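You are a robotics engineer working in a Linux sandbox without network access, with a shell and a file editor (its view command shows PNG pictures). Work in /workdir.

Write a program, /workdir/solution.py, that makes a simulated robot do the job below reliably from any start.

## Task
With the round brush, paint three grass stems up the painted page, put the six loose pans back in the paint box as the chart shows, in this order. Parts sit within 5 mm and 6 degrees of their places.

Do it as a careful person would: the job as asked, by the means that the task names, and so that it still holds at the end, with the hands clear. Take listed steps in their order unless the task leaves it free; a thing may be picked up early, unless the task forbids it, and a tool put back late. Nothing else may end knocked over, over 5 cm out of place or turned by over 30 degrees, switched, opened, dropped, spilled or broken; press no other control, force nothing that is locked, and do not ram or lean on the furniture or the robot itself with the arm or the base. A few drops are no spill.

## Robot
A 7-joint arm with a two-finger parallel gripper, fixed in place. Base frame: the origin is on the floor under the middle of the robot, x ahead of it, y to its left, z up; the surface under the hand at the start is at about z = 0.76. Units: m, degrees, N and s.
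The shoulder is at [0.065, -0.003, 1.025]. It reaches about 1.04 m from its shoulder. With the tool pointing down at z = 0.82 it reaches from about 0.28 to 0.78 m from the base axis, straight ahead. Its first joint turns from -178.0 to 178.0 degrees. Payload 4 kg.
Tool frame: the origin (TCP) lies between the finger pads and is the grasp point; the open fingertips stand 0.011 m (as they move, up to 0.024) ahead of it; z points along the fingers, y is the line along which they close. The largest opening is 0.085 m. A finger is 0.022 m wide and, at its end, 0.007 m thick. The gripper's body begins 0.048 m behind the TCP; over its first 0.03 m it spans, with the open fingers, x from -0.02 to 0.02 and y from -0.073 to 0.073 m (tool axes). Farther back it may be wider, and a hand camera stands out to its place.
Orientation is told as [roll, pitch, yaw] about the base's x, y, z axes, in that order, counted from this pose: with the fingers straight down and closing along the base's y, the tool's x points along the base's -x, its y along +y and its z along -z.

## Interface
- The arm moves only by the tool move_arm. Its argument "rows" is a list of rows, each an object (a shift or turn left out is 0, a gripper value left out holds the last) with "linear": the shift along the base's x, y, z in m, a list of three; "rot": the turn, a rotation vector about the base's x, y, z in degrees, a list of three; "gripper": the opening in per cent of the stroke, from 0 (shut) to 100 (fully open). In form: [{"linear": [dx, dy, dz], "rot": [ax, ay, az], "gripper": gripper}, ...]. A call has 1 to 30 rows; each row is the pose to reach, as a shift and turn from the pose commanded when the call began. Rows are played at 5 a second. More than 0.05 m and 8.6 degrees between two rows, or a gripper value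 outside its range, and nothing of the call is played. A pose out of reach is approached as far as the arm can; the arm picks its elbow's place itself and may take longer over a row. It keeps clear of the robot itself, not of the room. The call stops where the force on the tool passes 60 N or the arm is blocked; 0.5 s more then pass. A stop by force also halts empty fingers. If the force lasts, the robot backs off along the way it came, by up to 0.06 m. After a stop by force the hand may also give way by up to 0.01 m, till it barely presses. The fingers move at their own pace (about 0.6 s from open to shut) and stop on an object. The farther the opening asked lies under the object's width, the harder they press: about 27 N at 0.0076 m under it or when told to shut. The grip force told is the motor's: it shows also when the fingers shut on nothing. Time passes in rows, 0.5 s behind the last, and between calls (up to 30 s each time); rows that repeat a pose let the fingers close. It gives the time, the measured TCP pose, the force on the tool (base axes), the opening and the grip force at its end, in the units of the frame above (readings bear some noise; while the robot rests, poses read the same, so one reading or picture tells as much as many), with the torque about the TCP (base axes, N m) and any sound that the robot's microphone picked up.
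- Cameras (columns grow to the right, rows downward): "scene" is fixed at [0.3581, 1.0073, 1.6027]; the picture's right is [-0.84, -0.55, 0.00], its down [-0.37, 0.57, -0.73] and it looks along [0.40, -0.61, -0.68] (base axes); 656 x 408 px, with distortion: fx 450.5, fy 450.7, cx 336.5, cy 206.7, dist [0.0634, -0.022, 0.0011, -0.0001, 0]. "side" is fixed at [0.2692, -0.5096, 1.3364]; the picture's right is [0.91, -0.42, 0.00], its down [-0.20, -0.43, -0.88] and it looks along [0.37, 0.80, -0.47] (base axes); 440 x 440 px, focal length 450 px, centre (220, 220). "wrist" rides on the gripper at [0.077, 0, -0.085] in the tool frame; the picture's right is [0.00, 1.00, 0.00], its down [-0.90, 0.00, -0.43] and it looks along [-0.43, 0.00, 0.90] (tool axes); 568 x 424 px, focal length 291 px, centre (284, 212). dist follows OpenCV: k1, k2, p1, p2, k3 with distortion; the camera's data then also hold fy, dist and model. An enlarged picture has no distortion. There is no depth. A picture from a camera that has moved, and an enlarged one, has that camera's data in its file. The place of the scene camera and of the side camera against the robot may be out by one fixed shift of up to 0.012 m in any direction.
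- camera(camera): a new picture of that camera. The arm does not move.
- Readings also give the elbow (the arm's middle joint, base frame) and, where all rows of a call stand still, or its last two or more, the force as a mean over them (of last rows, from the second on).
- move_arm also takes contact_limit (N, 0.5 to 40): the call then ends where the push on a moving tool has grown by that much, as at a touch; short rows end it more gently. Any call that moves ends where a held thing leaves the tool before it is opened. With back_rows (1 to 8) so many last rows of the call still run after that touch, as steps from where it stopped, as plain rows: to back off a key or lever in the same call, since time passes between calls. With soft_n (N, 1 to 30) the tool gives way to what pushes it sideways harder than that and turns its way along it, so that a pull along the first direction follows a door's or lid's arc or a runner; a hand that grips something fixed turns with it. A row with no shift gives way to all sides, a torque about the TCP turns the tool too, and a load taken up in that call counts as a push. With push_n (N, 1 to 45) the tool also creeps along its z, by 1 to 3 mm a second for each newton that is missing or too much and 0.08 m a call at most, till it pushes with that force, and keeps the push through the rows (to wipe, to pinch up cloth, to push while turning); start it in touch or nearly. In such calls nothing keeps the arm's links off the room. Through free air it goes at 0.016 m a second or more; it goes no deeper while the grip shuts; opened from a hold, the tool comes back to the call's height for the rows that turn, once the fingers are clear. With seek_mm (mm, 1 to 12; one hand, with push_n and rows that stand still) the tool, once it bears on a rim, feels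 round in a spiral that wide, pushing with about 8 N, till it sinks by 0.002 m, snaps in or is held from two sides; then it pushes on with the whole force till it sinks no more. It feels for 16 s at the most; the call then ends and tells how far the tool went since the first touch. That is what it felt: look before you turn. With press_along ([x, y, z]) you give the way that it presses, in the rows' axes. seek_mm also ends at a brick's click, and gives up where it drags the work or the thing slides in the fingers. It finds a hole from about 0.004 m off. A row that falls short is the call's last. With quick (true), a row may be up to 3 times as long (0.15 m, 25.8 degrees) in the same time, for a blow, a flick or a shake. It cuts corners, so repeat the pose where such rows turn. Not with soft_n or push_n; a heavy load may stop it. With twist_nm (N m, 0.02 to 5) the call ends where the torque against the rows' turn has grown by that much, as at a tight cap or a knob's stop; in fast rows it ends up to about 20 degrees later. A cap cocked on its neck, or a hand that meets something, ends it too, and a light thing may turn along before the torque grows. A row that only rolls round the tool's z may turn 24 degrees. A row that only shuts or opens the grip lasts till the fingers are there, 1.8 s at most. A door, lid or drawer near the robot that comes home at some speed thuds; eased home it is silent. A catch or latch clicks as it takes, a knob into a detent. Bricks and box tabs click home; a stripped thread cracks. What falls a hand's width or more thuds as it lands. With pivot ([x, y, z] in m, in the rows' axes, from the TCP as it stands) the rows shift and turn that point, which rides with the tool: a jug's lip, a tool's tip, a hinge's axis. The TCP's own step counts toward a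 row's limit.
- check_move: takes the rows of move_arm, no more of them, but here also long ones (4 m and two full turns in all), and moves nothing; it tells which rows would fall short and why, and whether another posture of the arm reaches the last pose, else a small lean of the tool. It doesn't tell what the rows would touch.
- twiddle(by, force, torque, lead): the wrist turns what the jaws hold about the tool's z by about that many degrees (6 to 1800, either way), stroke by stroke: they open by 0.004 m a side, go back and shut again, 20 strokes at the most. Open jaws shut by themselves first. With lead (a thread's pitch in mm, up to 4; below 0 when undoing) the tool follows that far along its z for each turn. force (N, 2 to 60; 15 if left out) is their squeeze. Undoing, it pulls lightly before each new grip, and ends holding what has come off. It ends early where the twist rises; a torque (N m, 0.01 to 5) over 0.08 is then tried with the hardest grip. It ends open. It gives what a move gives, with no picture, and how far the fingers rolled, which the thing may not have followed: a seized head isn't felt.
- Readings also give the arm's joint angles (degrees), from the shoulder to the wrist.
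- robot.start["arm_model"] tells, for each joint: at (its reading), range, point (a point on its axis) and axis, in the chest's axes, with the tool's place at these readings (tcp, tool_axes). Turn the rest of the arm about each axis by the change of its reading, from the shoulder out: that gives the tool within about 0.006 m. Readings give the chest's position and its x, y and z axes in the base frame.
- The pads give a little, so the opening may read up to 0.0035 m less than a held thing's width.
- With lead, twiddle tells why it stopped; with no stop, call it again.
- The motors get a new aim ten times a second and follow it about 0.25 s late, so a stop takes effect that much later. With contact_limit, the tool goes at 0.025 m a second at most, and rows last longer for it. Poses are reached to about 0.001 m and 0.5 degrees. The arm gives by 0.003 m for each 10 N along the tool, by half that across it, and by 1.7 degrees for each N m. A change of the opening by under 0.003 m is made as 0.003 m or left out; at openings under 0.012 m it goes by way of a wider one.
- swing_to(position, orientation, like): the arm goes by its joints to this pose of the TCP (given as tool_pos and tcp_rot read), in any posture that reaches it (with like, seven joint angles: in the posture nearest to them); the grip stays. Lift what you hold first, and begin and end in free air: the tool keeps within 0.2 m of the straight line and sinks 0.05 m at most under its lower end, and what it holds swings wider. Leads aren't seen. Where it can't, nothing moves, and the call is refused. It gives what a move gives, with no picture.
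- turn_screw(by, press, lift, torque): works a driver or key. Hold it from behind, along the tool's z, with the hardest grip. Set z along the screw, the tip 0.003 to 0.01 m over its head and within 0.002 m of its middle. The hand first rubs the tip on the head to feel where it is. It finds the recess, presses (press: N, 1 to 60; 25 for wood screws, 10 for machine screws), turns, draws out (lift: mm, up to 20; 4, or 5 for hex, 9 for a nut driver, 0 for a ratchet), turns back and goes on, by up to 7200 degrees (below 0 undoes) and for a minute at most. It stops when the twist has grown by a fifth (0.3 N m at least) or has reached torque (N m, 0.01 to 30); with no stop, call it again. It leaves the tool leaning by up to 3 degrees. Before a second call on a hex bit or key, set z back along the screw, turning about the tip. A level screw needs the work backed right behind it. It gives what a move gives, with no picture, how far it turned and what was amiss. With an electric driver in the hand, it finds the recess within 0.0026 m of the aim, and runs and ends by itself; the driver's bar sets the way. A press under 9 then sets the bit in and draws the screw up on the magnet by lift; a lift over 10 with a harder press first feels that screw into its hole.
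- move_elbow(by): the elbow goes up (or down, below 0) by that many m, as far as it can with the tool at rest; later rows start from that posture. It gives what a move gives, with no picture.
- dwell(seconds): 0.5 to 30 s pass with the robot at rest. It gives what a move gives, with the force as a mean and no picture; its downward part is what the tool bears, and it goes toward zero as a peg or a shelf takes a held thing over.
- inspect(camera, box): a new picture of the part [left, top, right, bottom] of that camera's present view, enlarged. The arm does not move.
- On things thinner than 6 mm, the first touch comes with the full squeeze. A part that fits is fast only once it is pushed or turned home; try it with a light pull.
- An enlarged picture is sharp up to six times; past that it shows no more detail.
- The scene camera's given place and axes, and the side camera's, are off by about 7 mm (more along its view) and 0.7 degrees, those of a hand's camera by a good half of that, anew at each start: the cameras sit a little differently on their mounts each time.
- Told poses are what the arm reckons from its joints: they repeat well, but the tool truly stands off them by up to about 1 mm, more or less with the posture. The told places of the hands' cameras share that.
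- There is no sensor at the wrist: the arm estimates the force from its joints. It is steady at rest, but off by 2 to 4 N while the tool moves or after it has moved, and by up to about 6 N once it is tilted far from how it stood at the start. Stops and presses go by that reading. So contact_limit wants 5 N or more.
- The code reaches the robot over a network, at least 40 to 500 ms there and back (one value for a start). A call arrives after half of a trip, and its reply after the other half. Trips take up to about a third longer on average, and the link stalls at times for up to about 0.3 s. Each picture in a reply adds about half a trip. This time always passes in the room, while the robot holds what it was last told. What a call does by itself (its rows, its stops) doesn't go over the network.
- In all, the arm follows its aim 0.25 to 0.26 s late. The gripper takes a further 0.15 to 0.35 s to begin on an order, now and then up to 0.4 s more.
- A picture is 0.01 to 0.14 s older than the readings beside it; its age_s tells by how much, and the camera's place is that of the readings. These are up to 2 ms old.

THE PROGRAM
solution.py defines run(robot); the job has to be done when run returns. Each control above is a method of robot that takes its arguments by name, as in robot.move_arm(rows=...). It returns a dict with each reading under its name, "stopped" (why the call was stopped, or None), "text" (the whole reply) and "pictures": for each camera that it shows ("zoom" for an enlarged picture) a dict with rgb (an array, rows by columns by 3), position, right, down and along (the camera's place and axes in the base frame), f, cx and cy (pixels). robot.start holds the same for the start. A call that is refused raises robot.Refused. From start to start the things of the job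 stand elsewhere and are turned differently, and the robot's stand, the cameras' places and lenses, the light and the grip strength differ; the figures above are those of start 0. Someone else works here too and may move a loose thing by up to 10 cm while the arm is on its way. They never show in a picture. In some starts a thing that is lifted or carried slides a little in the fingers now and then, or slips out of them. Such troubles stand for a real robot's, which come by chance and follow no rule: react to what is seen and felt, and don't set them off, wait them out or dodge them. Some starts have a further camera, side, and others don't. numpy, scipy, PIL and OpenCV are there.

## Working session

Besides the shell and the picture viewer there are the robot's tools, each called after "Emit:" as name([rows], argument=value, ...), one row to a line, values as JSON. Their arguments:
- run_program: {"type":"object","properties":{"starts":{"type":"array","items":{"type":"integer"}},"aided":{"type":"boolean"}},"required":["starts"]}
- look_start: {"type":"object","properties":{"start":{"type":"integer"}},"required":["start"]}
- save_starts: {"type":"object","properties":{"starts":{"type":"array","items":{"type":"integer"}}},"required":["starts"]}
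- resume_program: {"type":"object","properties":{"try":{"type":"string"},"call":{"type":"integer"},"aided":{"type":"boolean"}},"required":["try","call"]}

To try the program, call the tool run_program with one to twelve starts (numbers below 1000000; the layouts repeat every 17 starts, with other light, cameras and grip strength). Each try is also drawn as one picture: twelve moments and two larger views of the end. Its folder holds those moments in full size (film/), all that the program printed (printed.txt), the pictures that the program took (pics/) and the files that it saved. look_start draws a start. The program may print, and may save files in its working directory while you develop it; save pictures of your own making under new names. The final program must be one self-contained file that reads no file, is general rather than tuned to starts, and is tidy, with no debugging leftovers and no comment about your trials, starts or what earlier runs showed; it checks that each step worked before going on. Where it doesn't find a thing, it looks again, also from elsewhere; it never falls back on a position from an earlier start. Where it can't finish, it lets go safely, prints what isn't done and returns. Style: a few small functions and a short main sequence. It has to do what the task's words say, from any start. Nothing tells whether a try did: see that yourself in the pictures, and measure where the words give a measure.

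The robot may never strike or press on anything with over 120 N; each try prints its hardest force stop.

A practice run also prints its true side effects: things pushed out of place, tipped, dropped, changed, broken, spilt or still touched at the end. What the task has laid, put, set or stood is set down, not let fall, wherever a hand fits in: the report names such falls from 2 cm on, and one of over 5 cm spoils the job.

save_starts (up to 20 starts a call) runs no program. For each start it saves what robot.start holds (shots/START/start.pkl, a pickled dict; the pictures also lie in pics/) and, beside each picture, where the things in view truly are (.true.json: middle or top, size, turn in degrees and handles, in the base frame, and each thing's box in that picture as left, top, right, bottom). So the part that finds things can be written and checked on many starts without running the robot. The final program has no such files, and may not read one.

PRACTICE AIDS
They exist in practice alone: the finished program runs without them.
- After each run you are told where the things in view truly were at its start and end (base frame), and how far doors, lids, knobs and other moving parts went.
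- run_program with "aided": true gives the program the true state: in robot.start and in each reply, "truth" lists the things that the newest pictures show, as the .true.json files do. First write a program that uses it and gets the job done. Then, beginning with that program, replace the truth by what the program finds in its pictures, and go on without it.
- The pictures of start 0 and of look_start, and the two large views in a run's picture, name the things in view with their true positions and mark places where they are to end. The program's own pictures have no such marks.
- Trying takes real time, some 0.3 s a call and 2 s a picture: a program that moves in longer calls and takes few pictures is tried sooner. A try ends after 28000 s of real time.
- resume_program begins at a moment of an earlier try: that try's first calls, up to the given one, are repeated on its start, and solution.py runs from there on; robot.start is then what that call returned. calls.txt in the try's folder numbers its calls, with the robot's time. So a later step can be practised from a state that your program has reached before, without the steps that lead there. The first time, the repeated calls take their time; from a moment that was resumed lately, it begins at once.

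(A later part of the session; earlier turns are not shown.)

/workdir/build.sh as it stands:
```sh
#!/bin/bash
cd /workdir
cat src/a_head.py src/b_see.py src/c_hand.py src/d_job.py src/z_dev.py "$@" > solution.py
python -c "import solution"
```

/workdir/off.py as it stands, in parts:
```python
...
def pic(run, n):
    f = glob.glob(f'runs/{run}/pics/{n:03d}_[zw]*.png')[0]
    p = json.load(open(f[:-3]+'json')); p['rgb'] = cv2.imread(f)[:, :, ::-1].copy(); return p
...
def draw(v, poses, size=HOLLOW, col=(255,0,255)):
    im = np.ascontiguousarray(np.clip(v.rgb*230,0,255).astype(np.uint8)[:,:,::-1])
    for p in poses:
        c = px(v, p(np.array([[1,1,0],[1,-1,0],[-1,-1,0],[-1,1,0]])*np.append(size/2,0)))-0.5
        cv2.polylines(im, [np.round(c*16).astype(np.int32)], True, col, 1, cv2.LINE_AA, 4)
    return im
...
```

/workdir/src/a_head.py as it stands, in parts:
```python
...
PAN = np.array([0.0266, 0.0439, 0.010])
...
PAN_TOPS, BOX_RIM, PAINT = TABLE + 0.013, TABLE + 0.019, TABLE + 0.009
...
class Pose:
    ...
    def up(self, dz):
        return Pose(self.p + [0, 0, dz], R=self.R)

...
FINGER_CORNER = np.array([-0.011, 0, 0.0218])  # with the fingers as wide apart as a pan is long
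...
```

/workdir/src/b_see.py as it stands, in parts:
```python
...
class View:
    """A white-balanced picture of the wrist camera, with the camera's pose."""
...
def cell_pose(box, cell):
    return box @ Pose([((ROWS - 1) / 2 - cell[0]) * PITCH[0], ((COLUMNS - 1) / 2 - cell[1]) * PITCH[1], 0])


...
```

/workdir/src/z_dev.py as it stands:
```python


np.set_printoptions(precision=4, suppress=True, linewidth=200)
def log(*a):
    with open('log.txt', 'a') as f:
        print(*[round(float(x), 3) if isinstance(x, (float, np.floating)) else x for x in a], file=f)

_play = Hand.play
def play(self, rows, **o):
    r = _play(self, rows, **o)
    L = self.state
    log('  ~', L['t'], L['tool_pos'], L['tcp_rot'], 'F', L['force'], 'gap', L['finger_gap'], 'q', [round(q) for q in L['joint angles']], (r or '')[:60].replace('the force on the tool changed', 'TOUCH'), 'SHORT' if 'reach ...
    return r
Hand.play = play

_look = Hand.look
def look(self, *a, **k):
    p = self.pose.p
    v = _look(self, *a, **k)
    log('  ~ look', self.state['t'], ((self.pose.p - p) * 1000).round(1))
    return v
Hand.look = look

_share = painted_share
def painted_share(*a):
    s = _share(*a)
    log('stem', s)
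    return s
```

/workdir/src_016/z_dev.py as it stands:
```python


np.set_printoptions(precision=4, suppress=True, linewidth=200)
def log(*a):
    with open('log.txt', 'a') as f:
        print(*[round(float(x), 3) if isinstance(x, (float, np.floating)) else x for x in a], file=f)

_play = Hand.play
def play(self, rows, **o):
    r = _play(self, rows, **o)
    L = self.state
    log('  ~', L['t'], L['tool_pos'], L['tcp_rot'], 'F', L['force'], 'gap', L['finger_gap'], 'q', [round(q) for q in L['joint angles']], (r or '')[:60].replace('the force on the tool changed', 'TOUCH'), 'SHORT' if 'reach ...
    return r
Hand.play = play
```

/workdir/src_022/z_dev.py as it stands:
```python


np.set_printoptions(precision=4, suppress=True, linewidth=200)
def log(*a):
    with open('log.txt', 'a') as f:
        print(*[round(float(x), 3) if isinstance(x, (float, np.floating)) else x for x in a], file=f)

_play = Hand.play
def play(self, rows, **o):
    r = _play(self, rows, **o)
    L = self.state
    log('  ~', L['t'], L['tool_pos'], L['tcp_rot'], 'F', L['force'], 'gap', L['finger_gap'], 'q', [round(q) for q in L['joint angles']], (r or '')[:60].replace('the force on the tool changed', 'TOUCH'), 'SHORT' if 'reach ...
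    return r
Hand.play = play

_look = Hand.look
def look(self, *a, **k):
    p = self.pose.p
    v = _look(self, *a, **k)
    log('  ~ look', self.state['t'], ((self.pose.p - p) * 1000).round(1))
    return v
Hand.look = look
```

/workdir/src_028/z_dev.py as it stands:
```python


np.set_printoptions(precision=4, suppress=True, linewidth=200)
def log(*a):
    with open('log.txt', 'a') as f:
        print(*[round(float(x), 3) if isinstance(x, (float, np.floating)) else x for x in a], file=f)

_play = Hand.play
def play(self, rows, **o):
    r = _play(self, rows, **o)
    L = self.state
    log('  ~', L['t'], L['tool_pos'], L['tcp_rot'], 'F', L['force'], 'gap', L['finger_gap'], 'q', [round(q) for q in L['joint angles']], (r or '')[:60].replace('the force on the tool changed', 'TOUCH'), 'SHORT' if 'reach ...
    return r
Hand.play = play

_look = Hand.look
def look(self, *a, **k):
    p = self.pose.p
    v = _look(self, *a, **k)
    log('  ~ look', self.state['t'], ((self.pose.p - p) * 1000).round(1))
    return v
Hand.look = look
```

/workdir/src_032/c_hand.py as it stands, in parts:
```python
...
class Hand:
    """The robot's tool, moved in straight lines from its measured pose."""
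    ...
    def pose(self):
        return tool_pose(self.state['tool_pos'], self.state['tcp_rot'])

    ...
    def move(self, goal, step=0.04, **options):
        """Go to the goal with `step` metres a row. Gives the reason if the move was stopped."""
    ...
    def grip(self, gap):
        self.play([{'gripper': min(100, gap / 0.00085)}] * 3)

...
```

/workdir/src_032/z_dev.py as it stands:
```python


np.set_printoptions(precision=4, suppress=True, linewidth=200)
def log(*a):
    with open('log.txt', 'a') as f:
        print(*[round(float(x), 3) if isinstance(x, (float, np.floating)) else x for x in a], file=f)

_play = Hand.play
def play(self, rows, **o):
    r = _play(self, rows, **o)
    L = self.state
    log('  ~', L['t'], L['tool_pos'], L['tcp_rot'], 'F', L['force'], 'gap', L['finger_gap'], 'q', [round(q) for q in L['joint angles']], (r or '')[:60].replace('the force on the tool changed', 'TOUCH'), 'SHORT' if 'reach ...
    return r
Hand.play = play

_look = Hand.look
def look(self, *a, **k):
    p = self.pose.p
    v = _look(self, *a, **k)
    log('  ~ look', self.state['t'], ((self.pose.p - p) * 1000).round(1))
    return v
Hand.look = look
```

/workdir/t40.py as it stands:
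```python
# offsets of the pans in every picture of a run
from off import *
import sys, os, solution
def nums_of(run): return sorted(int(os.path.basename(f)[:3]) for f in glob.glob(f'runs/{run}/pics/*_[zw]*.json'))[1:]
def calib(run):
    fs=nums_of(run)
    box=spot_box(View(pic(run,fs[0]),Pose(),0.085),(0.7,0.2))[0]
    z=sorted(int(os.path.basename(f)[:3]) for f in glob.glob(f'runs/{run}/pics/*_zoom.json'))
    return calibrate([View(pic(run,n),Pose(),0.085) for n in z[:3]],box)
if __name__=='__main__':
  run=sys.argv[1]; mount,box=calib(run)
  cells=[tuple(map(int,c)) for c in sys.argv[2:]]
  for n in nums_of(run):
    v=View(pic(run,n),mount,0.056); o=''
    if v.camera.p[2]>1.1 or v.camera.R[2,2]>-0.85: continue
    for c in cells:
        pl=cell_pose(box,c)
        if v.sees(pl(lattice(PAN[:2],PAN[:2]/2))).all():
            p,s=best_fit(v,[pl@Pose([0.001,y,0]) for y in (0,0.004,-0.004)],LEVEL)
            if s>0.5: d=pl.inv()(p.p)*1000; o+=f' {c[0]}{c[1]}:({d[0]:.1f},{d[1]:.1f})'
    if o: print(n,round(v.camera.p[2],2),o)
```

View /workdir/runs/036_start113/film.png

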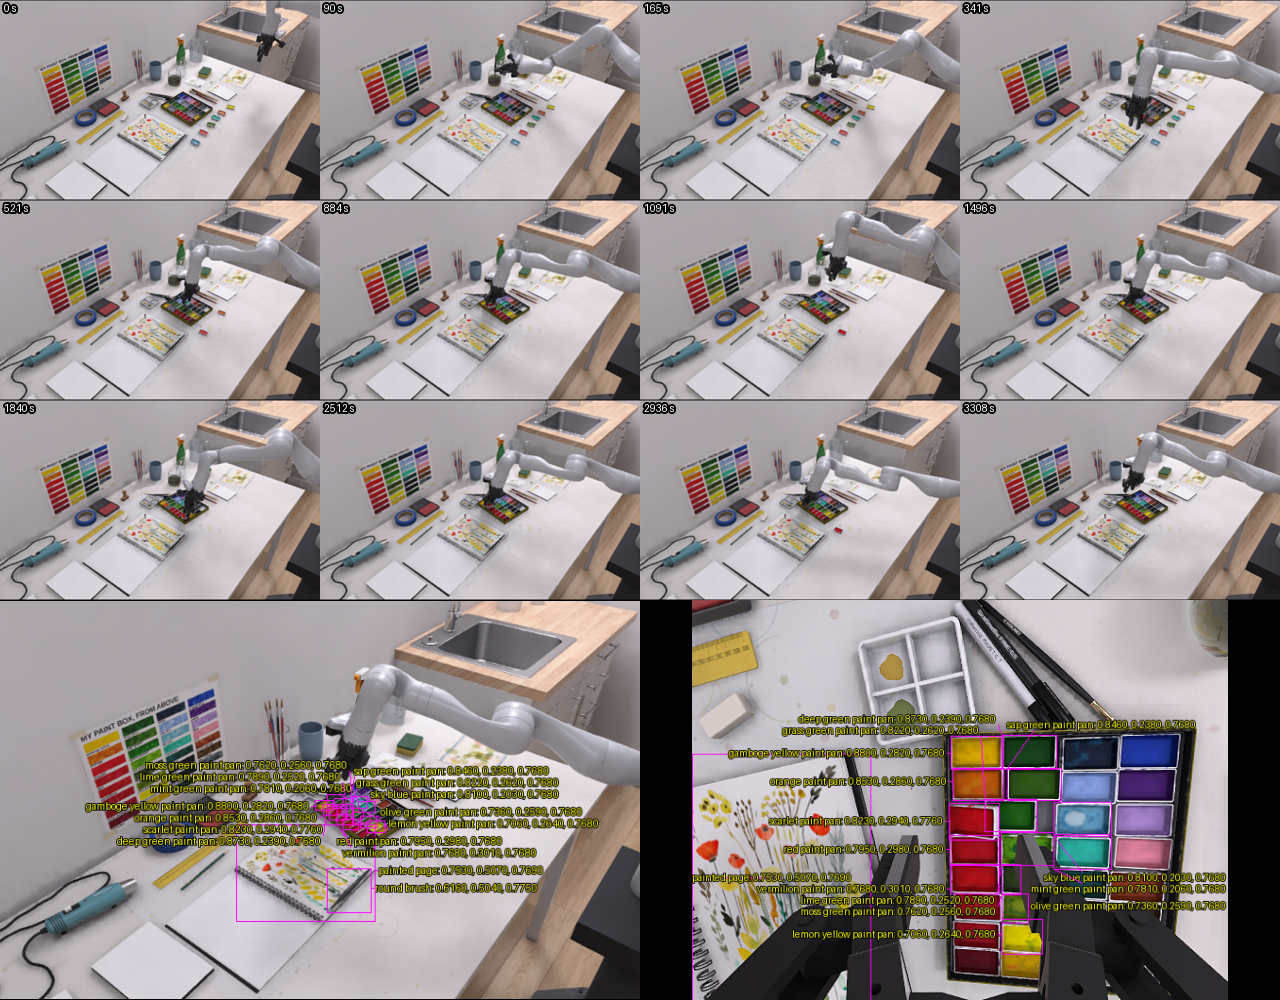

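```bash
cd /workdir; ls runs/036_start113/pics/*.png | wc -l; ls runs/036_start113/pics/*.json | wc -l; ls runs/036_start113/pics/*.png | xargs -n1 basename | cut -d_ -f1 | sort -n | tr '\n' ' '; df -h /workdir | tail -1; ls runs/036_start113; sed -n 150,420p runs/036_start113/calls.txt | awk '{printf "%s:%s%s ", $1, substr($4,1,1), ($4=="move_arm"?"":"@"$2)}'
```

```text
375
375
000 000 000 005 007 010 013 016 018 021 023 024 030 044 051 063 075 079 086 098 109 112 119 130 140 144 150 163 166 173 175 182 187 190 197 199 204 210 220 224 230 232 239 244 246 249 260 263 269 272 281 286 289 296 298 303 306 312 317 320 326 328 334 343 352 359 364 376 377 386 392 394 400 403 412 415 421 424 433 436 445 448 458 467 468 478 484 486 492 495 505 508 514 517 526 529 539 542 547 557 558 567 573 575 581 584 594 597 603 613 614 624 634 635 638 640 643 657 663 665 670 673 680 683 692 695 704 707 713 716 722 732 733 742 748 750 759 762 768 771 778 781 788 791 800 803 809 819 820 829 835 837 845 848 855 858 863 866 872 875 880 883 892 893 903 909 911 918 921 927 930 936 939 945 948 957 960 969 978 979 988 995 997 1003 1006 1011 1014 1022 1025 1030 1033 1042 1045 1053 1054 1057 1059 1062 1074 1075 1078 1080 1083 1086 1088 1091 1094 1096 1099 1102 1104 1107 1111 1113 1118 1119 1122 1124 1129 1130 1133 1135 1140 1141 1147 1149 1154 1155 1158 1160 1166 1167 1170 1172 1177 1178 1181 1183 1188 1189 1192 1194 1199 1200 1203 1205 1210 1211 1217 1219 1225 1226 1229 1231 1236 1237 1240 1242 1247 1248 1251 1261 1262 1265 1267 1270 1283 1290 1292 1300 1303 1309 1312 1319 1322 1330 1333 1338 1341 1356 1357 1373 1379 1381 1390 1393 1402 1405 1414 1417 1426 1429 1436 1439 1448 1455 1456 1459 1461 1464 1477 1483 1489 1490 1493 1506 1512 1514 1523 1526 1531 1534 1543 1546 1555 1558 1565 1568 1577 1586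 1587 1603 1609 1611 1619 1622 1629 1632 1639 1642 1649 1652 1657 1660 1666 1675 1676 1692 1698 1700 1705 1708 1715 1718 1723 1726 1731 1734 1739 1742 1751 1760 1761 1780 1786 1788 1793 1796 1803 1806 1815 1818 1823 1826 1833 1836 1845 1854 1855 1861 1867 1869 1875 1878 1887 /dev/vda        252G  4.3G   77G   6% /
calls.txt
film
film.png
pics
printed.txt
solution.py
150:m 151:m 152:m 153:i@387.1 154:m 155:m 156:i@393.0 157:m 158:m 159:m 160:m 161:m 162:i@403.9 163:m 164:i@406.5 165:m 166:m 167:m 168:m 169:i@416.2 170:m 171:m 172:m 173:m 174:i@423.1 175:m 176:m 177:m 178:m 179:m 180:m 181:m 182:m 183:m 184:i@439.8 185:m 186:m 187:i@445.4 188:m 189:m 190:m 191:m 192:m 193:i@456.2 194:m 195:i@458.6 196:m 197:m 198:m 199:m 200:m 201:i@469.0 202:m 203:m 204:m 205:m 206:i@476.3 207:m 208:i@478.5 209:m 210:m 211:i@485.6 212:m 213:m 214:m 215:m 216:m 217:m 218:m 219:m 220:m 221:i@502.6 222:m 223:m 224:i@508.2 225:m 226:m 227:m 228:m 229:m 230:i@519.1 231:m 232:i@521.5 233:m 234:m 235:m 236:m 237:m 238:m 239:m 240:m 241:i@535.2 242:m 243:m 244:m 245:m 246:i@541.8 247:m 248:m 249:i@547.8 250:m 251:m 252:m 253:m 254:m 255:i@558.4 256:m 257:i@560.7 258:m 259:m 260:m 261:m 262:i@570.2 263:m 264:m 265:i@573.2 266:m 267:m 268:m 269:m 270:i@583.4 271:m 272:m 273:m 274:m 275:i@590.3 276:m 277:m 278:i@596.0 279:m 280:m 281:m 282:m 283:m 284:i@606.6 285:m 286:i@609.1 287:m 288:m 289:m 290:m 291:i@615.8 292:m 293:m 294:m 295:m 296:m 297:m 298:m 299:m 300:i@626.7 301:m 302:m 303:m 304:m 305:m 306:m 307:m 308:m 309:i@638.0 310:m 311:m 312:m 313:m 314:m 315:i@646.3 316:m 317:m 318:m 319:m 320:i@654.5 321:m 322:m 323:m 324:m 325:m 326:m 327:m 328:m 329:m 330:m 331:c@681.3 332:i@682.6 333:m 334:m 335:m 336:m 337:m 338:m 339:m 340:m 341:i@702.8 342:m 343:m 344:m 345:m 346:m 347:i@713.8 348:m 349:i@716.1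 350:m 351:m 352:m 353:m 354:i@726.6 355:m 356:m 357:i@729.3 358:m 359:m 360:m 361:m 362:m 363:m 364:m 365:m 366:i@743.7 367:m 368:m 369:i@746.5 370:m 371:m 372:m 373:m 374:i@756.5 375:m 376:m 377:i@759.1 378:m 379:m 380:m 381:m 382:m 383:m 384:m 385:m 386:i@773.7 387:m 388:m 389:i@777.1 390:m 391:m 392:m 393:m 394:m 395:m 396:m 397:m 398:i@791.6 399:m 400:m 401:i@794.2 402:m 403:m 404:m 405:m 406:m 407:m 408:m 409:m 410:i@808.6 411:m 412:m 413:m 414:m 415:m 416:m 417:m 418:m 419:c@831.5 420:i@832.8 
```

```bash
cd /workdir; ls runs/036_start113/pics/ | sed -n 1,30p | tr '\n' ' '; sed -i "s/{n:03d}_\[zw\]/{n:03d}_[zw]/" off.py; sed -i "s/int(os.path.basename(f)\[:3\])/int(os.path.basename(f).split('_')[0])/g" t40.py t39.py; cat > t42.py <<'E'
from t40 import *
run=sys.argv[1]; a,b=map(int,sys.argv[2:4]); mount,box=calib(run); print(box.p,box.yaw,mount.p)
ns=[n for n in nums_of(run) if a<=n<=b]; print(ns)
ims=[]
for n in ns:
    v=View(pic(run,n),mount,0.056)
    im=draw(v,[cell_pose(box,c) for c in np.ndindex(8,4)])
    im=cv2.resize(im,(400,298)); cv2.putText(im,str(n),(5,25),0,0.8,(255,255,0),2); ims.append(im)
while len(ims)%5: ims.append(ims[0]*0)
cv2.imwrite('m.png',np.vstack([np.hstack(ims[k:k+5]) for k in range(0,len(ims),5)]))
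E
python t42.py 036_start113 280 415
```

```text
000_scene.json 000_scene.png 000_side.json 000_side.png 000_wrist.json 000_wrist.png 005_wrist.json 005_wrist.png 007_zoom.json 007_zoom.png 010_zoom.json 010_zoom.png 013_zoom.json 013_zoom.png 016_wrist.json 016_wrist.png 018_wrist.json 018_wrist.png 021_wrist.json 021_wrist.png 023_wrist.json 023_wrist.png 024_zoom.json 024_zoom.png 030_wrist.json 030_wrist.png 044_zoom.json 044_zoom.png 051_zoom.json 051_zoom.png [0.74279552 0.22882583 0.773     ] -5.215041698245917 [-0.003264   -0.0017905  -0.00321737]
[281, 286, 289, 296, 298, 303, 306, 312, 317, 320, 326, 328, 334, 343, 352, 359, 364, 376, 377, 386, 392, 394, 400, 403, 412, 415]
```

View /workdir/m.png

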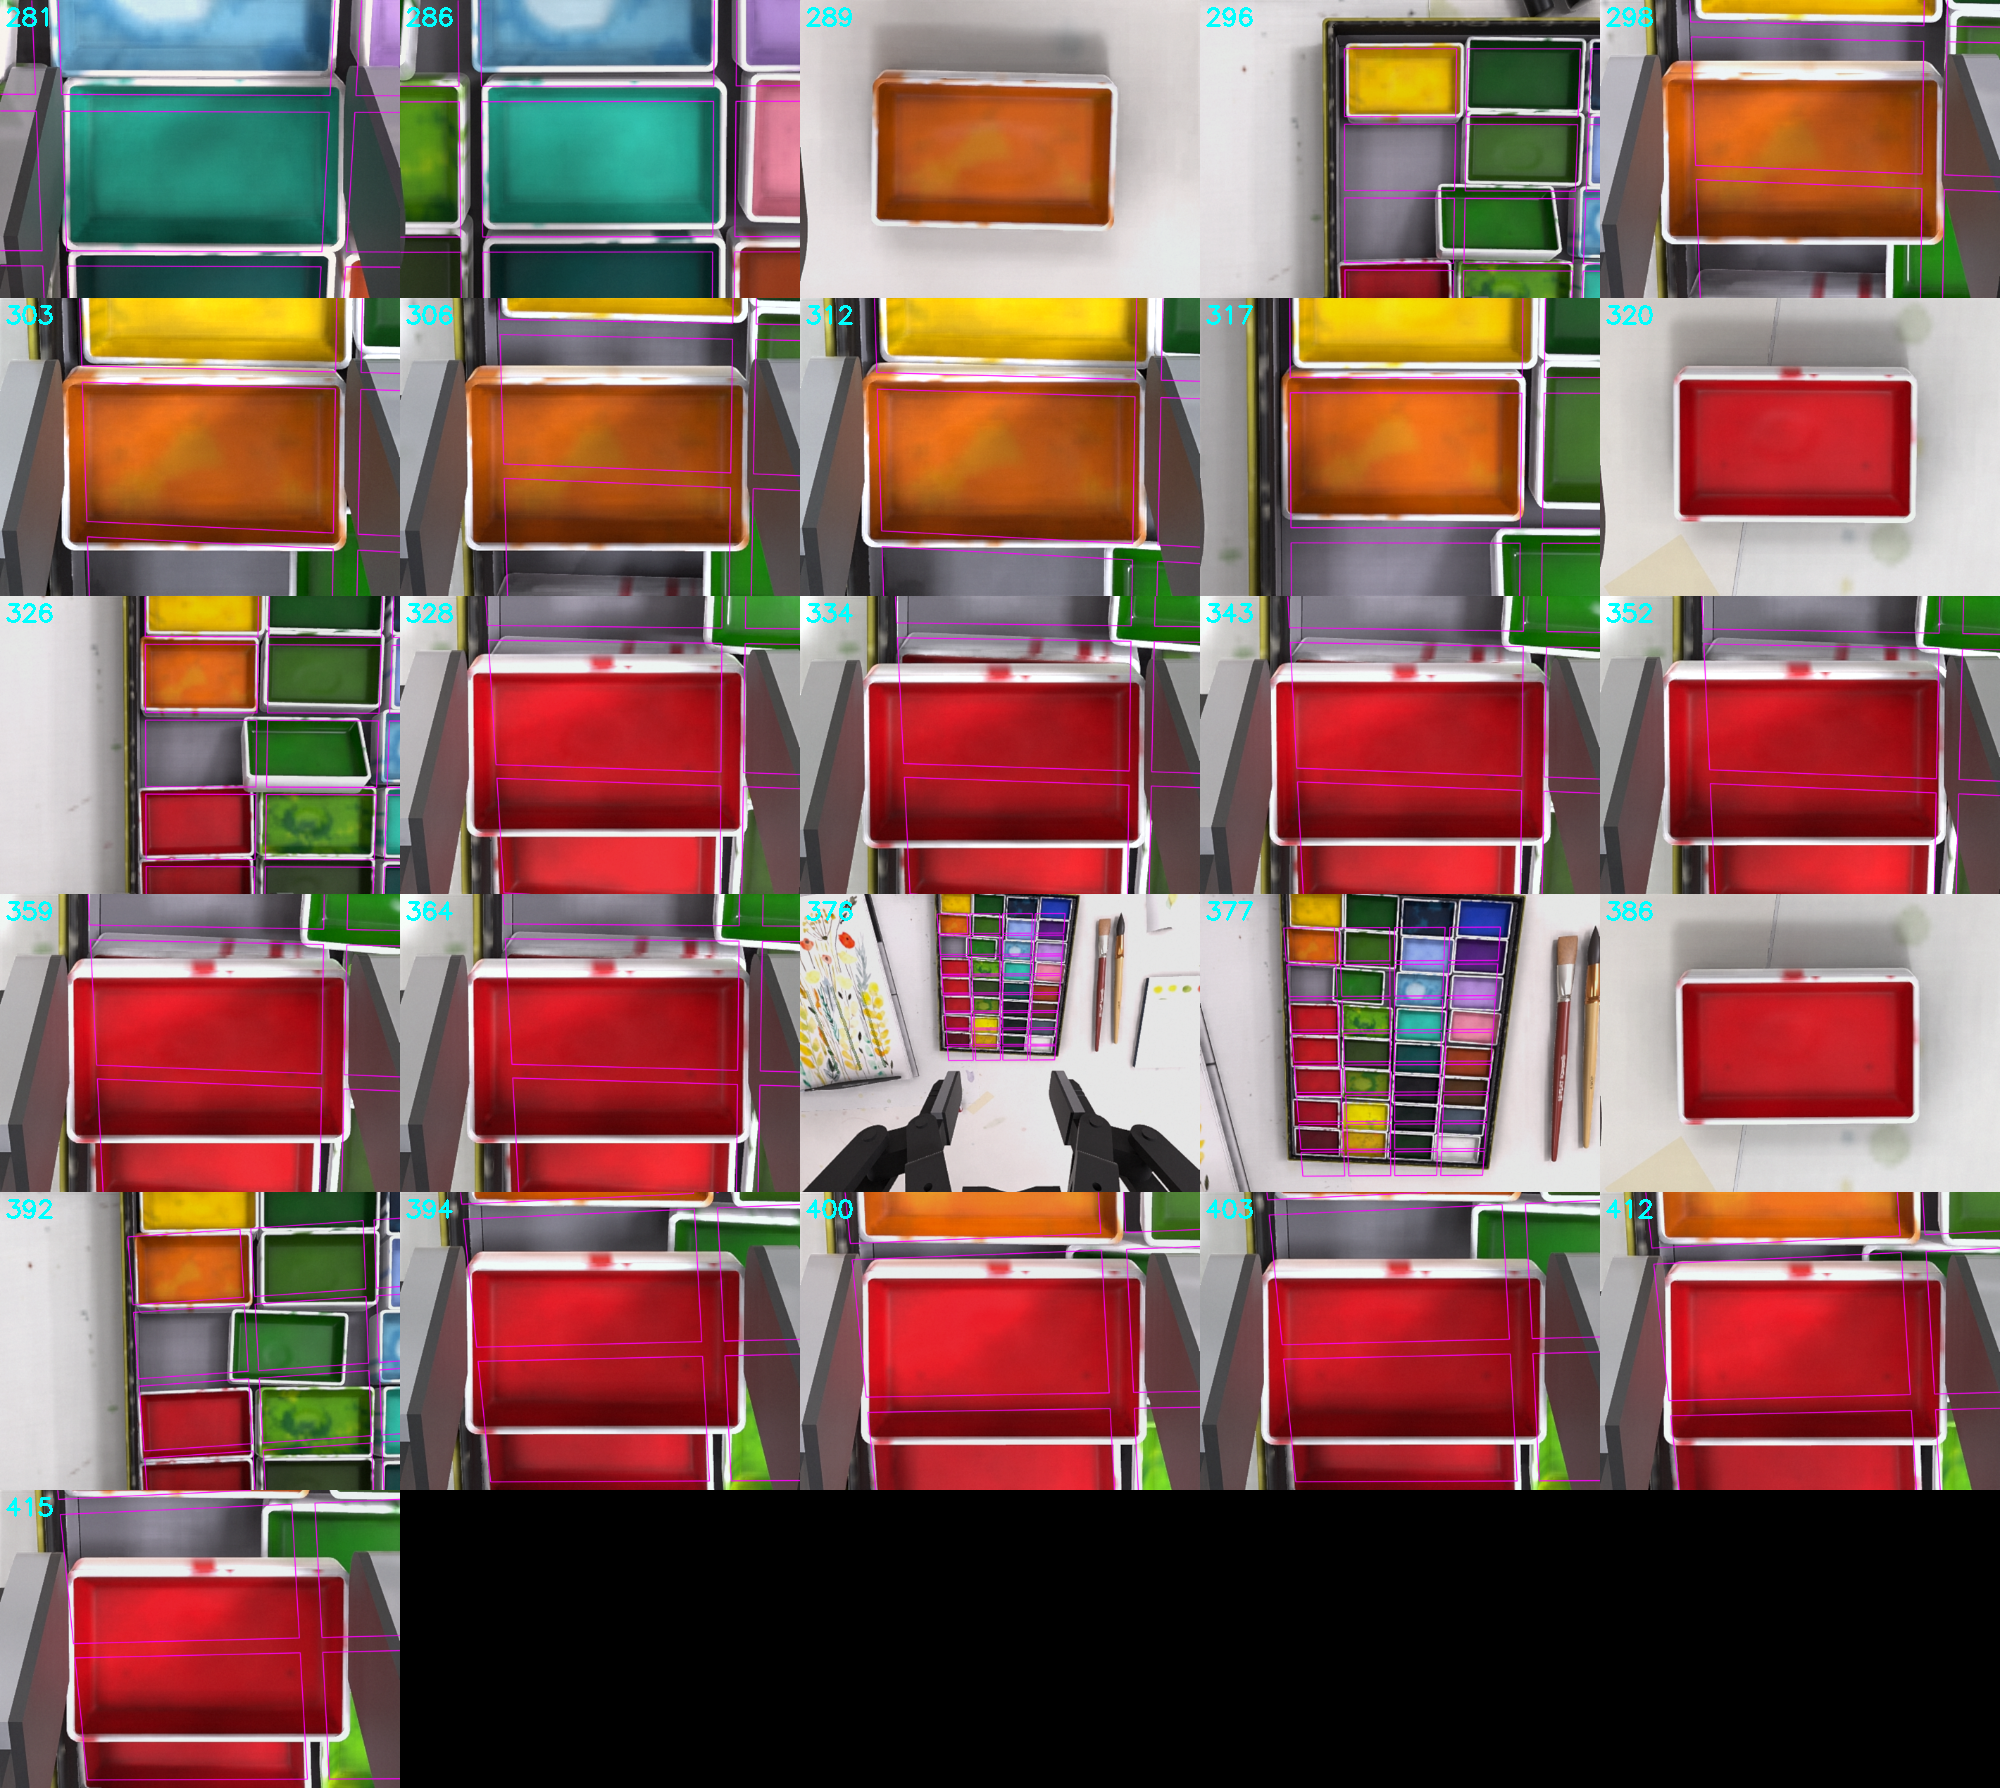

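```bash
cd /workdir; python t42.py 036_start113 163 281
```

```text
[0.74279552 0.22882583 0.773     ] -5.215041698245917 [-0.003264   -0.0017905  -0.00321737]
[163, 166, 173, 175, 182, 187, 190, 197, 199, 204, 210, 220, 224, 230, 232, 239, 244, 246, 249, 260, 263, 269, 272, 281]
```

View /workdir/m.png

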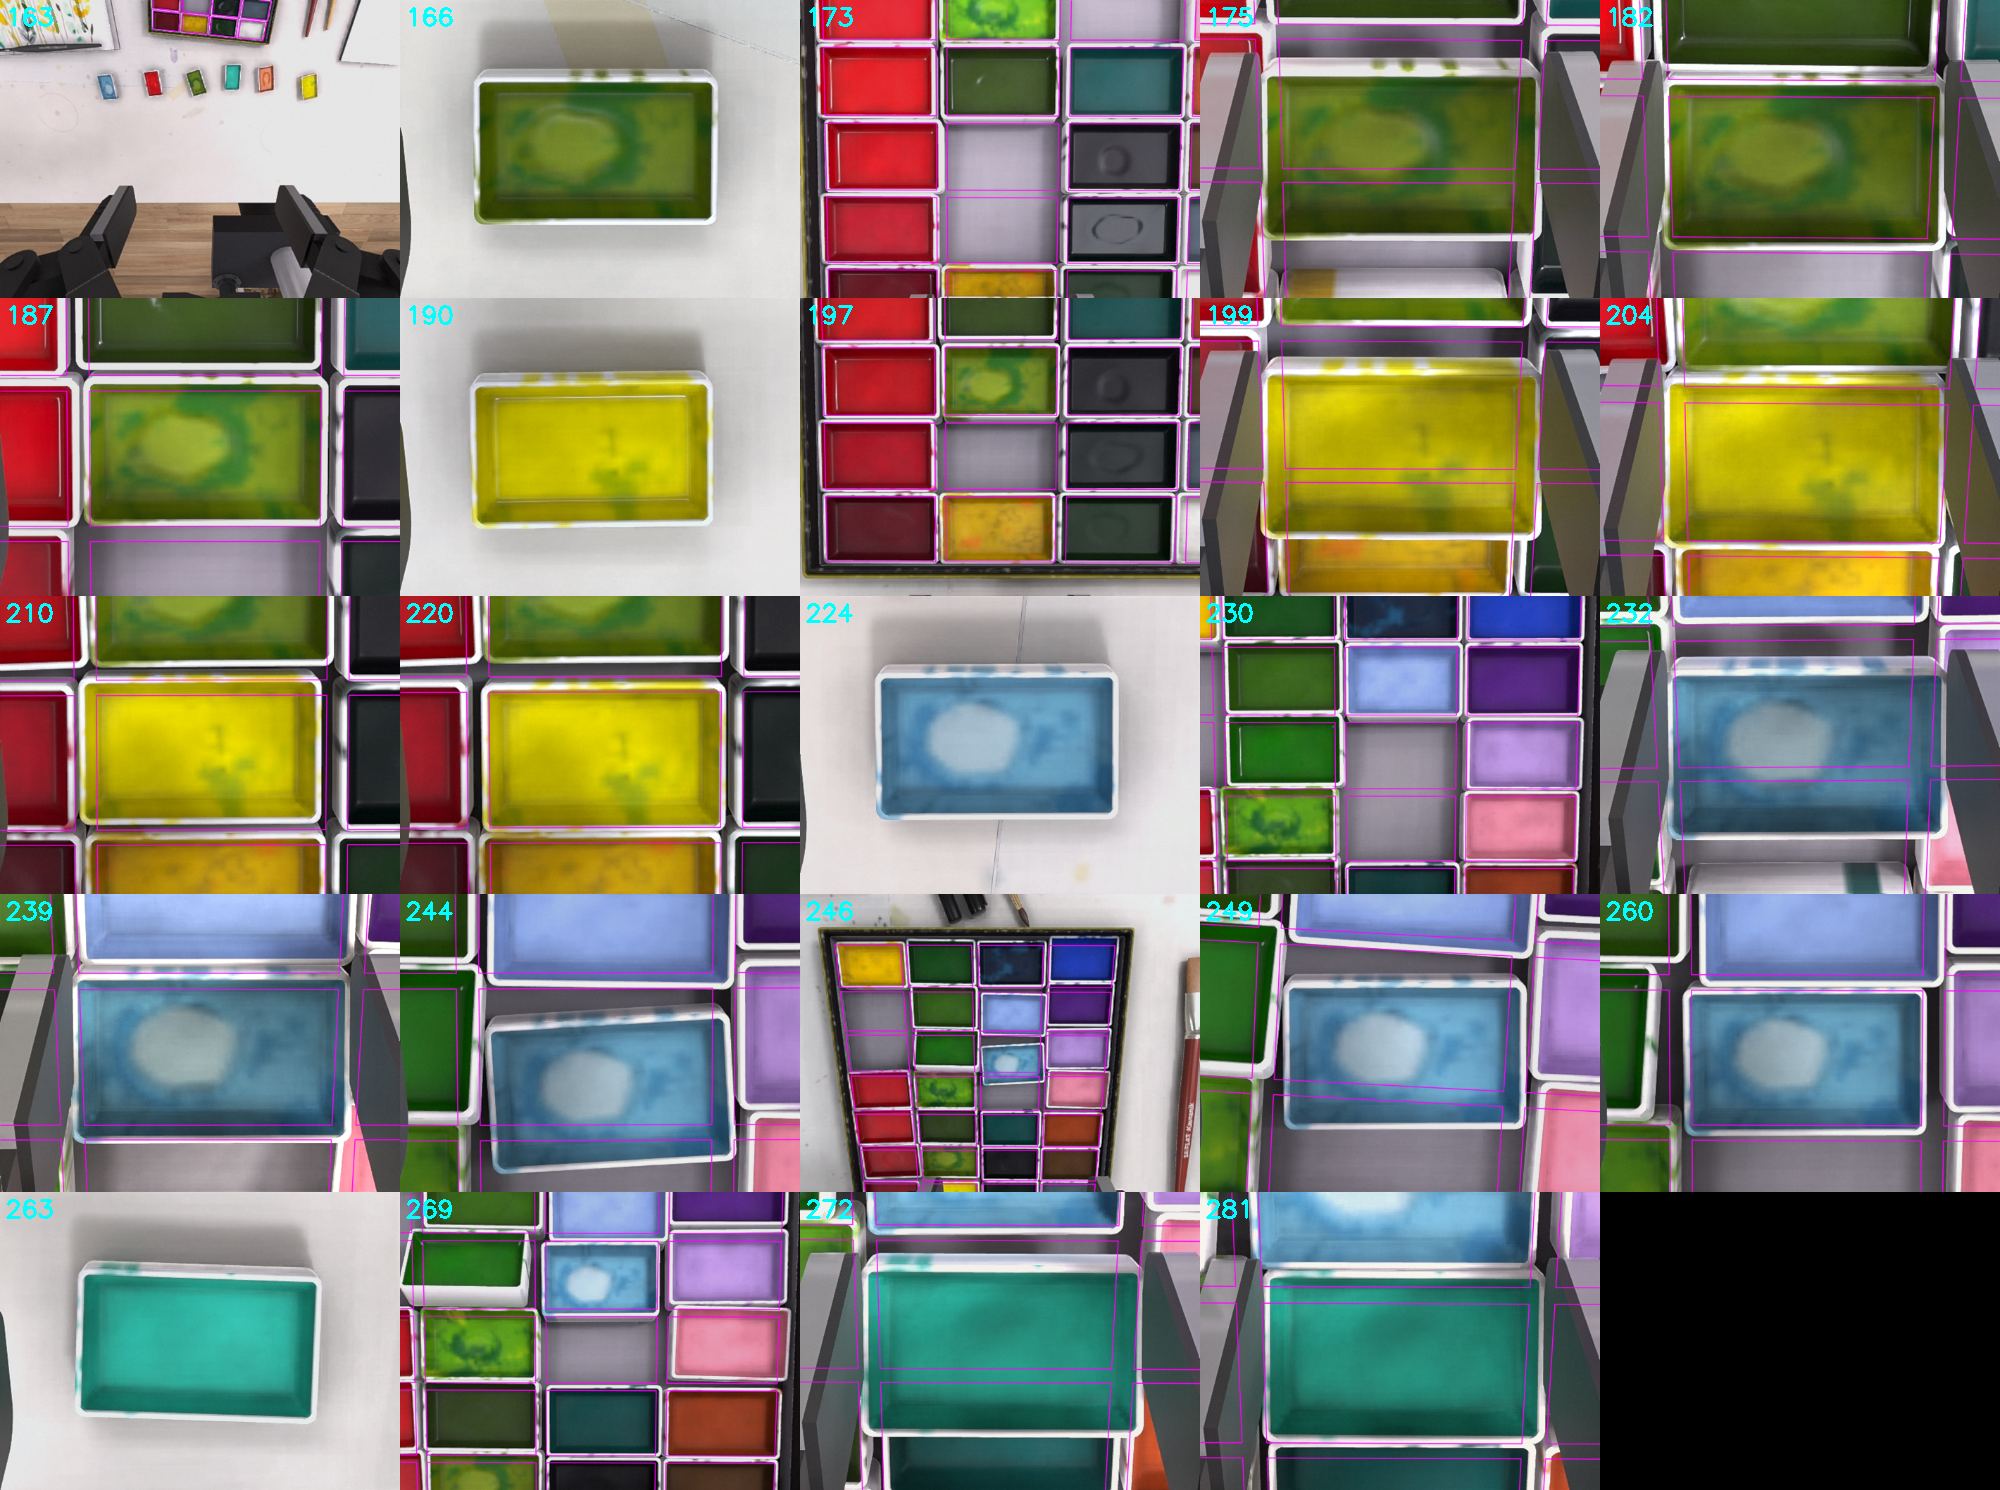

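```bash
cd /workdir; cat > dev_rel.py <<'E'

def run(robot):
    hand = Hand(robot)
    def shot(name):
        r = robot.camera(camera='wrist')
        r = robot.inspect(camera='wrist', box=[164, 190, 404, 370])
        cv2.imwrite(name + '.png', r['pictures']['zoom']['rgb'][:, :, ::-1])
        s = hand.state
        tips = hand.pose([FINGER_CORNER + [0, side * hand.gap / 2, 0] for side in (1, -1)])
        print(name, s['tool_pos'], s['tcp_rot'], s['force'], s['finger_gap'], 'tips over pan tops', ((tips[:, 2] - PAN_TOPS) * 1000).round(1), s['joint angles'])
    shot('a0')
    hand.grip(PAN[1] + 0.003)
    shot('a1')
    for k in range(2, 6):
        hand.move(hand.pose.up(0.003), 0.02)
        shot(f'a{k}')
E
./build.sh dev_rel.py; sed -n 193,208p runs/036_start113/calls.txt
```

```text
193 456.2 s inspect
194 458.2 s move_arm
195 458.6 s inspect
196 460.0 s move_arm
197 461.1 s move_arm
198 464.7 s move_arm
199 466.6 s move_arm
200 468.6 s move_arm
201 469.0 s inspect
202 471.3 s move_arm
203 472.7 s move_arm
204 474.0 s move_arm
205 475.9 s move_arm
206 476.3 s inspect
207 478.1 s move_arm
208 478.5 s inspect
```

Emit:
resume_program(try="036_start113", call=201, aided=true)

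```text
start 113: the program ran to its end; ended at 482 s after 17 calls; force stops 0; side effects: pan pale blue was pushed out of place; pan grass green is still touched; pan lilac is still touched; picture: runs/037_start113/film.png
truly, at the start (base frame, m): round brush middle [0.615, 0.497, 0.775], turned 92.0 degrees; painted page middle [0.753, 0.507, 0.769], turned to -0.0 degrees (shut 0.0, open 180.0); orange paint pan middle [0.565, 0.136, 0.765], turned 10.0 degrees; scarlet paint pan middle [0.558, 0.336, 0.765], turned 6.0 degrees; olive green paint pan middle [0.559, 0.259, 0.765], turned 18.0 degrees; lemon yellow paint pan middle [0.551, 0.056, 0.765], turned 15.0 degrees; sky blue paint pan middle [0.552, 0.419, 0.765], turned 4.0 degrees; mint green paint pan middle [0.568, 0.195, 0.765], turned 0.0 degrees; paint rag middle [0.67, -0.265, 0.761], its own corners [[0.566, -0.175, 0.761], [0.581, -0.369, 0.761], [0.776, -0.357, 0.762], [0.761, -0.159, 0.761]], 100% lying open; postcard block middle [0.665, -0.045, 0.764], turned -94.0 degrees; mop brush middle [0.738, 0.048, 0.765], turned 1.0 degrees; flat wash brush middle [0.73, 0.075, 0.766], turned -2.0 degrees; sponge middle [0.865, -0.16, 0.776]; white paint pan middle [0.64, 0.172, 0.768], turned -95.0 degrees; blue grey paint pan middle [0.667, 0.167, 0.768], turned -95.0 degrees; used paper towel middle [0.864, -0.036, 0.762], its own corners [[0.806, 0.008, 0.761], [0.811, -0.092, 0.76], [0.921, -0.088, 0.76], [0.916, 0.021, 0.761]], 100% lying open
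truly, at the end (base frame, m): round brush middle [0.616, 0.504, 0.775], turned 92.0 degrees; painted page middle [0.753, 0.507, 0.769], turned to -0.0 degrees (shut 0.0, open 180.0); orange paint pan middle [0.565, 0.136, 0.765], turned 10.0 degrees; scarlet paint pan middle [0.558, 0.336, 0.765], turned 6.0 degrees; olive green paint pan middle [0.706, 0.254, 0.768], turned -95.0 degrees; lemon yellow paint pan middle [0.675, 0.257, 0.768], turned -95.0 degrees; sky blue paint pan middle [0.78, 0.2, 0.782], turned -96.0 degrees; mint green paint pan middle [0.568, 0.195, 0.765], turned 0.0 degrees; pale blue paint pan middle [0.808, 0.197, 0.779], turned -95.0 degrees; grass green paint pan middle [0.787, 0.243, 0.782], turned -96.0 degrees; lilac paint pan middle [0.78, 0.156, 0.782], turned -96.0 degrees; indigo paint pan middle [0.836, 0.196, 0.768], turned -95.0 degrees; sap green paint pan middle [0.814, 0.242, 0.768], turned -96.0 degrees; violet paint pan middle [0.807, 0.152, 0.768], turned -95.0 degrees; paint box middle [0.743, 0.226, 0.771], turned -95.0 degrees; paint box lid middle [0.743, 0.227, 0.77], turned -95.0 degrees
truly, parts that move: painted page turns from 0 (shut) to 180 (open) degrees: -0 at the start, -0 to -0 on the way, -0 at the end; sketchbook cover turns from 0 (shut) to 180 (open) degrees: 180 at the start, 180 to 180 on the way, 180 at the end; water mister trigger turns from 0 (shut) to 20 (open) degrees: -0 at the start, -0 to -0 on the way, -0 at the end
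a0 [0.7869, 0.2016, 0.7995] [-0.1, 10.7, 174.7] [-0.2, 3.3, 3.0] 0.0435 tips over pan tops [3.  3.1] [20.4, 69.5, 13.6, 33.5, -9.5, 67.8, -19.1]
a1 [0.7863, 0.1997, 0.7958] [-0.1, 10.6, 174.7] [0.6, 2.8, -0.1] 0.0476 tips over pan tops [-0.7 -0.6] [20.3, 69.5, 13.5, 34.0, -9.5, 67.3, -19.0]
a2 [0.7862, 0.1998, 0.7991] [-0.1, 10.6, 174.7] [1.9, 1.5, -0.9] 0.0476 tips over pan tops [2.6 2.7] [20.3, 69.4, 13.5, 33.8, -9.5, 67.6, -19.0]
a3 [0.7866, 0.1991, 0.802] [-0.1, 10.6, 174.7] [0.8, 1.9, -2.2] 0.0476 tips over pan tops [5.5 5.6] [20.2, 69.2, 13.5, 33.5, -9.5, 68.0, -18.9]
a4 [0.7865, 0.1995, 0.8051] [-0.1, 10.6, 174.7] [3.0, 1.9, -2.7] 0.0476 tips over pan tops [8.6 8.7] [20.2, 69.0, 13.5, 33.4, -9.5, 68.4, -18.9]
a5 [0.7868, 0.1994, 0.8081] [-0.1, 10.6, 174.7] [1.4, 1.7, -3.5] 0.0476 tips over pan tops [11.6 11.7] [20.2, 68.9, 13.5, 33.2, -9.4, 68.7, -19.0]
```

```bash
cd /workdir; cat > t43.py <<'E'
import re,sys,glob,numpy as np
def nums(s): return [float(v) for v in re.findall(r'-?\d+\.?\d*(?:e-?\d+)?', s)]
R=[]
for d in sys.argv[1:]:
    L=open(d+'/log.txt').read().splitlines()
    for i,l in enumerate(L):
        if l.startswith('in '):
            mv=[k for k in range(i-14,i+3) if L[k].startswith('  ~') and 'look' not in L[k]]
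            before=[k for k in mv if k<i]; after=[k for k in mv if k>i][0]
            a=nums(L[after]); 
            dip=[k for k in range(i-8,i) if L[k].startswith('dip')][-1]
            P=[nums(L[k]) for k in before[-3:]]
            if a[10]<0.045: continue
            R.append((round((a[3]-P[2][3])*1000,1),round((a[2]-P[2][2])*1000,1),d[5:],'dip',L[dip][4:9],np.round(nums(L[dip]),1),'push dz',round((P[1][3]-P[0][3])*1000,1),'in',np.round(nums(l)[:3],1),'TOUCH' in L[before[-1]],'Fz',[p[9] for p in P],a[9],'gap',a[10], 'tipz',round(1.2+nums(l)[2]+(a[3]-P[2][3])*1000,1)))
R.sort(key=lambda r:r[0])
print(len(R))
for r in R[:22]+R[len(R)//2:len(R)//2+4]: print(*r)
print(np.percentile([r[0] for r in R],[1,5,10,25,50,75,95]), np.percentile([r[-1] for r in R],[1,5,10,25,50,75,95]))
E
python t43.py runs/032_* runs/033_* runs/035_* runs/031_* runs/030_*
```

```text
90
-3.5 0.1 032_start103 dip False [ 0.7 -0.2  0.7] push dz -0.2 in [ 2.  -0.1  2. ] False Fz [2.0, 2.7, 5.9] 0.3 gap 0.047 tipz -0.3
-3.4 -0.3 032_start101 dip False [-0.4 -0.2 -0. ] push dz -0.5 in [-0.  -0.   3.6] False Fz [-1.5, -2.4, 1.9] -1.5 gap 0.047 tipz 1.4
-2.7 0.2 030_start11 dip False [ 0.1  0.  -1. ] push dz 2.0 in [ 0.3 -0.1  2.1] False Fz [-1.2, 0.2, 1.7] -0.6 gap 0.047 tipz 0.6
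-2.4 0.1 030_start72 dip False [-0.3  0.3 -0.2] push dz 0.2 in [0.  0.2 2.4] False Fz [-1.0, -2.2, 3.6] -1.4 gap 0.048 tipz 1.2
-1.9 0.0 033_start103 dip False [0.2 0.6 0.4] push dz -0.9 in [ 0.8 -0.   2. ] False Fz [0.9, -0.2, 2.9] -0.1 gap 0.047 tipz 1.3
-1.7 -1.2 032_start100 dip False [-0.2  0.3  0.3] push dz -0.1 in [0.6 0.6 1.5] False Fz [-0.7, -1.4, 2.1] 0.0 gap 0.047 tipz 1.0
-1.3 -0.1 032_start105 dip False [ 0.4 -0.2  0.7] push dz -1.3 in [0.1 0.1 0.5] False Fz [0.1, -0.2, -0.1] 0.5 gap 0.047 tipz 0.4
-1.1 0.1 030_start72 dip False [-0.4  0.1 -0.1] push dz 1.1 in [0.4 0.7 0.2] False Fz [-0.1, 0.1, 1.4] 0.7 gap 0.047 tipz 0.3
-1.0 -0.2 032_start104 dip False [ 0.3 -0.   0.2] push dz 0.1 in [-0.6 -0.2  0.4] False Fz [0.1, -0.4, 2.9] -0.2 gap 0.048 tipz 0.6
-1.0 0.1 033_start103 dip False [-0.4 -0.5  0.1] push dz -0.7 in [-0.2  0.5  0.8] False Fz [-0.6, -0.8, -0.6] -0.5 gap 0.047 tipz 1.0
-1.0 0.2 035_start109 dip False [-0.1 -0.1  0.3] push dz 0.3 in [-0.5  0.7  0.1] False Fz [-0.2, 0.4, 1.3] 0.2 gap 0.048 tipz 0.3
-0.8 -0.2 032_start107 dip False [ 0.1  0.2 -0.5] push dz 0.7 in [0.8 0.4 1. ] False Fz [0.4, 0.1, 0.7] -0.7 gap 0.047 tipz 1.4
-0.7 0.3 035_start104 dip False [ 0.  -0.4 -0.4] push dz 0.2 in [-0.1  0.7  0.5] False Fz [2.6, -0.2, 2.3] 2.7 gap 0.048 tipz 1.0
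-0.6 0.4 032_start107 dip False [-0.3 -0.   0.1] push dz -0.4 in [ 0.1 -0.1  0.4] False Fz [0.1, 1.1, -1.0] -1.5 gap 0.047 tipz 1.0
-0.5 0.1 032_start101 dip False [0.2 0.6 0.1] push dz 0.0 in [0.1 0.4 0.6] False Fz [-1.1, -1.3, -1.0] -1.3 gap 0.047 tipz 1.3
-0.5 0.2 032_start101 dip False [-0.1 -0.3  0.3] push dz -0.7 in [0.4 0.  0.5] False Fz [-1.8, 0.2, 0.9] 0.4 gap 0.047 tipz 1.2
-0.5 -0.3 032_start103 dip False [0.9 0.1 0.1] push dz -0.2 in [-0.2 -0.1  0.2] False Fz [2.0, 0.4, 1.1] 1.0 gap 0.047 tipz 0.9
-0.5 0.2 035_start104 dip False [0.1 0.9 0.3] push dz -0.8 in [ 0.2 -0.2  0.8] False Fz [1.4, 0.5, -0.1] 0.7 gap 0.048 tipz 1.5
-0.5 -0.5 035_start109 dip False [-0.2 -0.5  1.1] push dz -1.0 in [ 0.2  0.3 -0. ] False Fz [0.2, 0.0, 0.8] -0.3 gap 0.048 tipz 0.7
-0.5 -0.2 030_start72 dip False [-0.1 -0.7  0.1] push dz -0.8 in [-0.1 -0.3  0.8] False Fz [0.7, 0.1, -1.1] 0.7 gap 0.047 tipz 1.5
-0.4 0.0 032_start100 dip False [-0.1  0.1  0.7] push dz -1.3 in [-0.1  0.4  0.5] False Fz [-1.2, -2.2, -1.9] -1.6 gap 0.047 tipz 1.3
-0.4 0.2 032_start100 dip False [ 0.2 -1.  -0.2] push dz 0.7 in [-0.1 -0.4 -0.1] False Fz [-0.2, -0.2, -0.9] -1.9 gap 0.047 tipz 0.7
0.0 -0.2 032_start106 dip False [-0.  -0.2  0.2] push dz 0.4 in [-0.2 -0.2 -0.3] False Fz [0.8, 0.3, 1.4] 0.5 gap 0.048 tipz 0.9
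0.0 0.0 032_start107 dip False [-0.3 -0.1  0.2] push dz 0.1 in [0.2 0.1 0.3] False Fz [-1.1, -1.2, -0.3] -0.2 gap 0.047 tipz 1.5
0.0 0.0 033_start103 dip False [-0.4  0.1  0. ] push dz -0.2 in [ 0.5  0.1 -0.1] False Fz [1.3, -0.1, -0.5] -0.4 gap 0.047 tipz 1.1
0.0 0.0 035_start100 dip False [-0.3 -0.2 -1.4] push dz 1.8 in [ 0.3  0.2 -0.2] False Fz [0.0, 0.1, 1.7] 1.4 gap 0.047 tipz 1.0
[-3.411 -1.81  -1.    -0.375  0.     0.1    0.3  ] [0.234 0.6   0.89  1.    1.3   1.6   2.   ]
```

```bash
cd /workdir; python - <<'E'
import cv2,numpy as np
ims=[cv2.resize(cv2.imread(f'runs/037_start113/a{k}.png'),(560,420)) for k in range(6)]
cv2.imwrite('m.png',np.vstack([np.hstack(ims[:3]),np.hstack(ims[3:])]))
E
```

```text
(no output)
```

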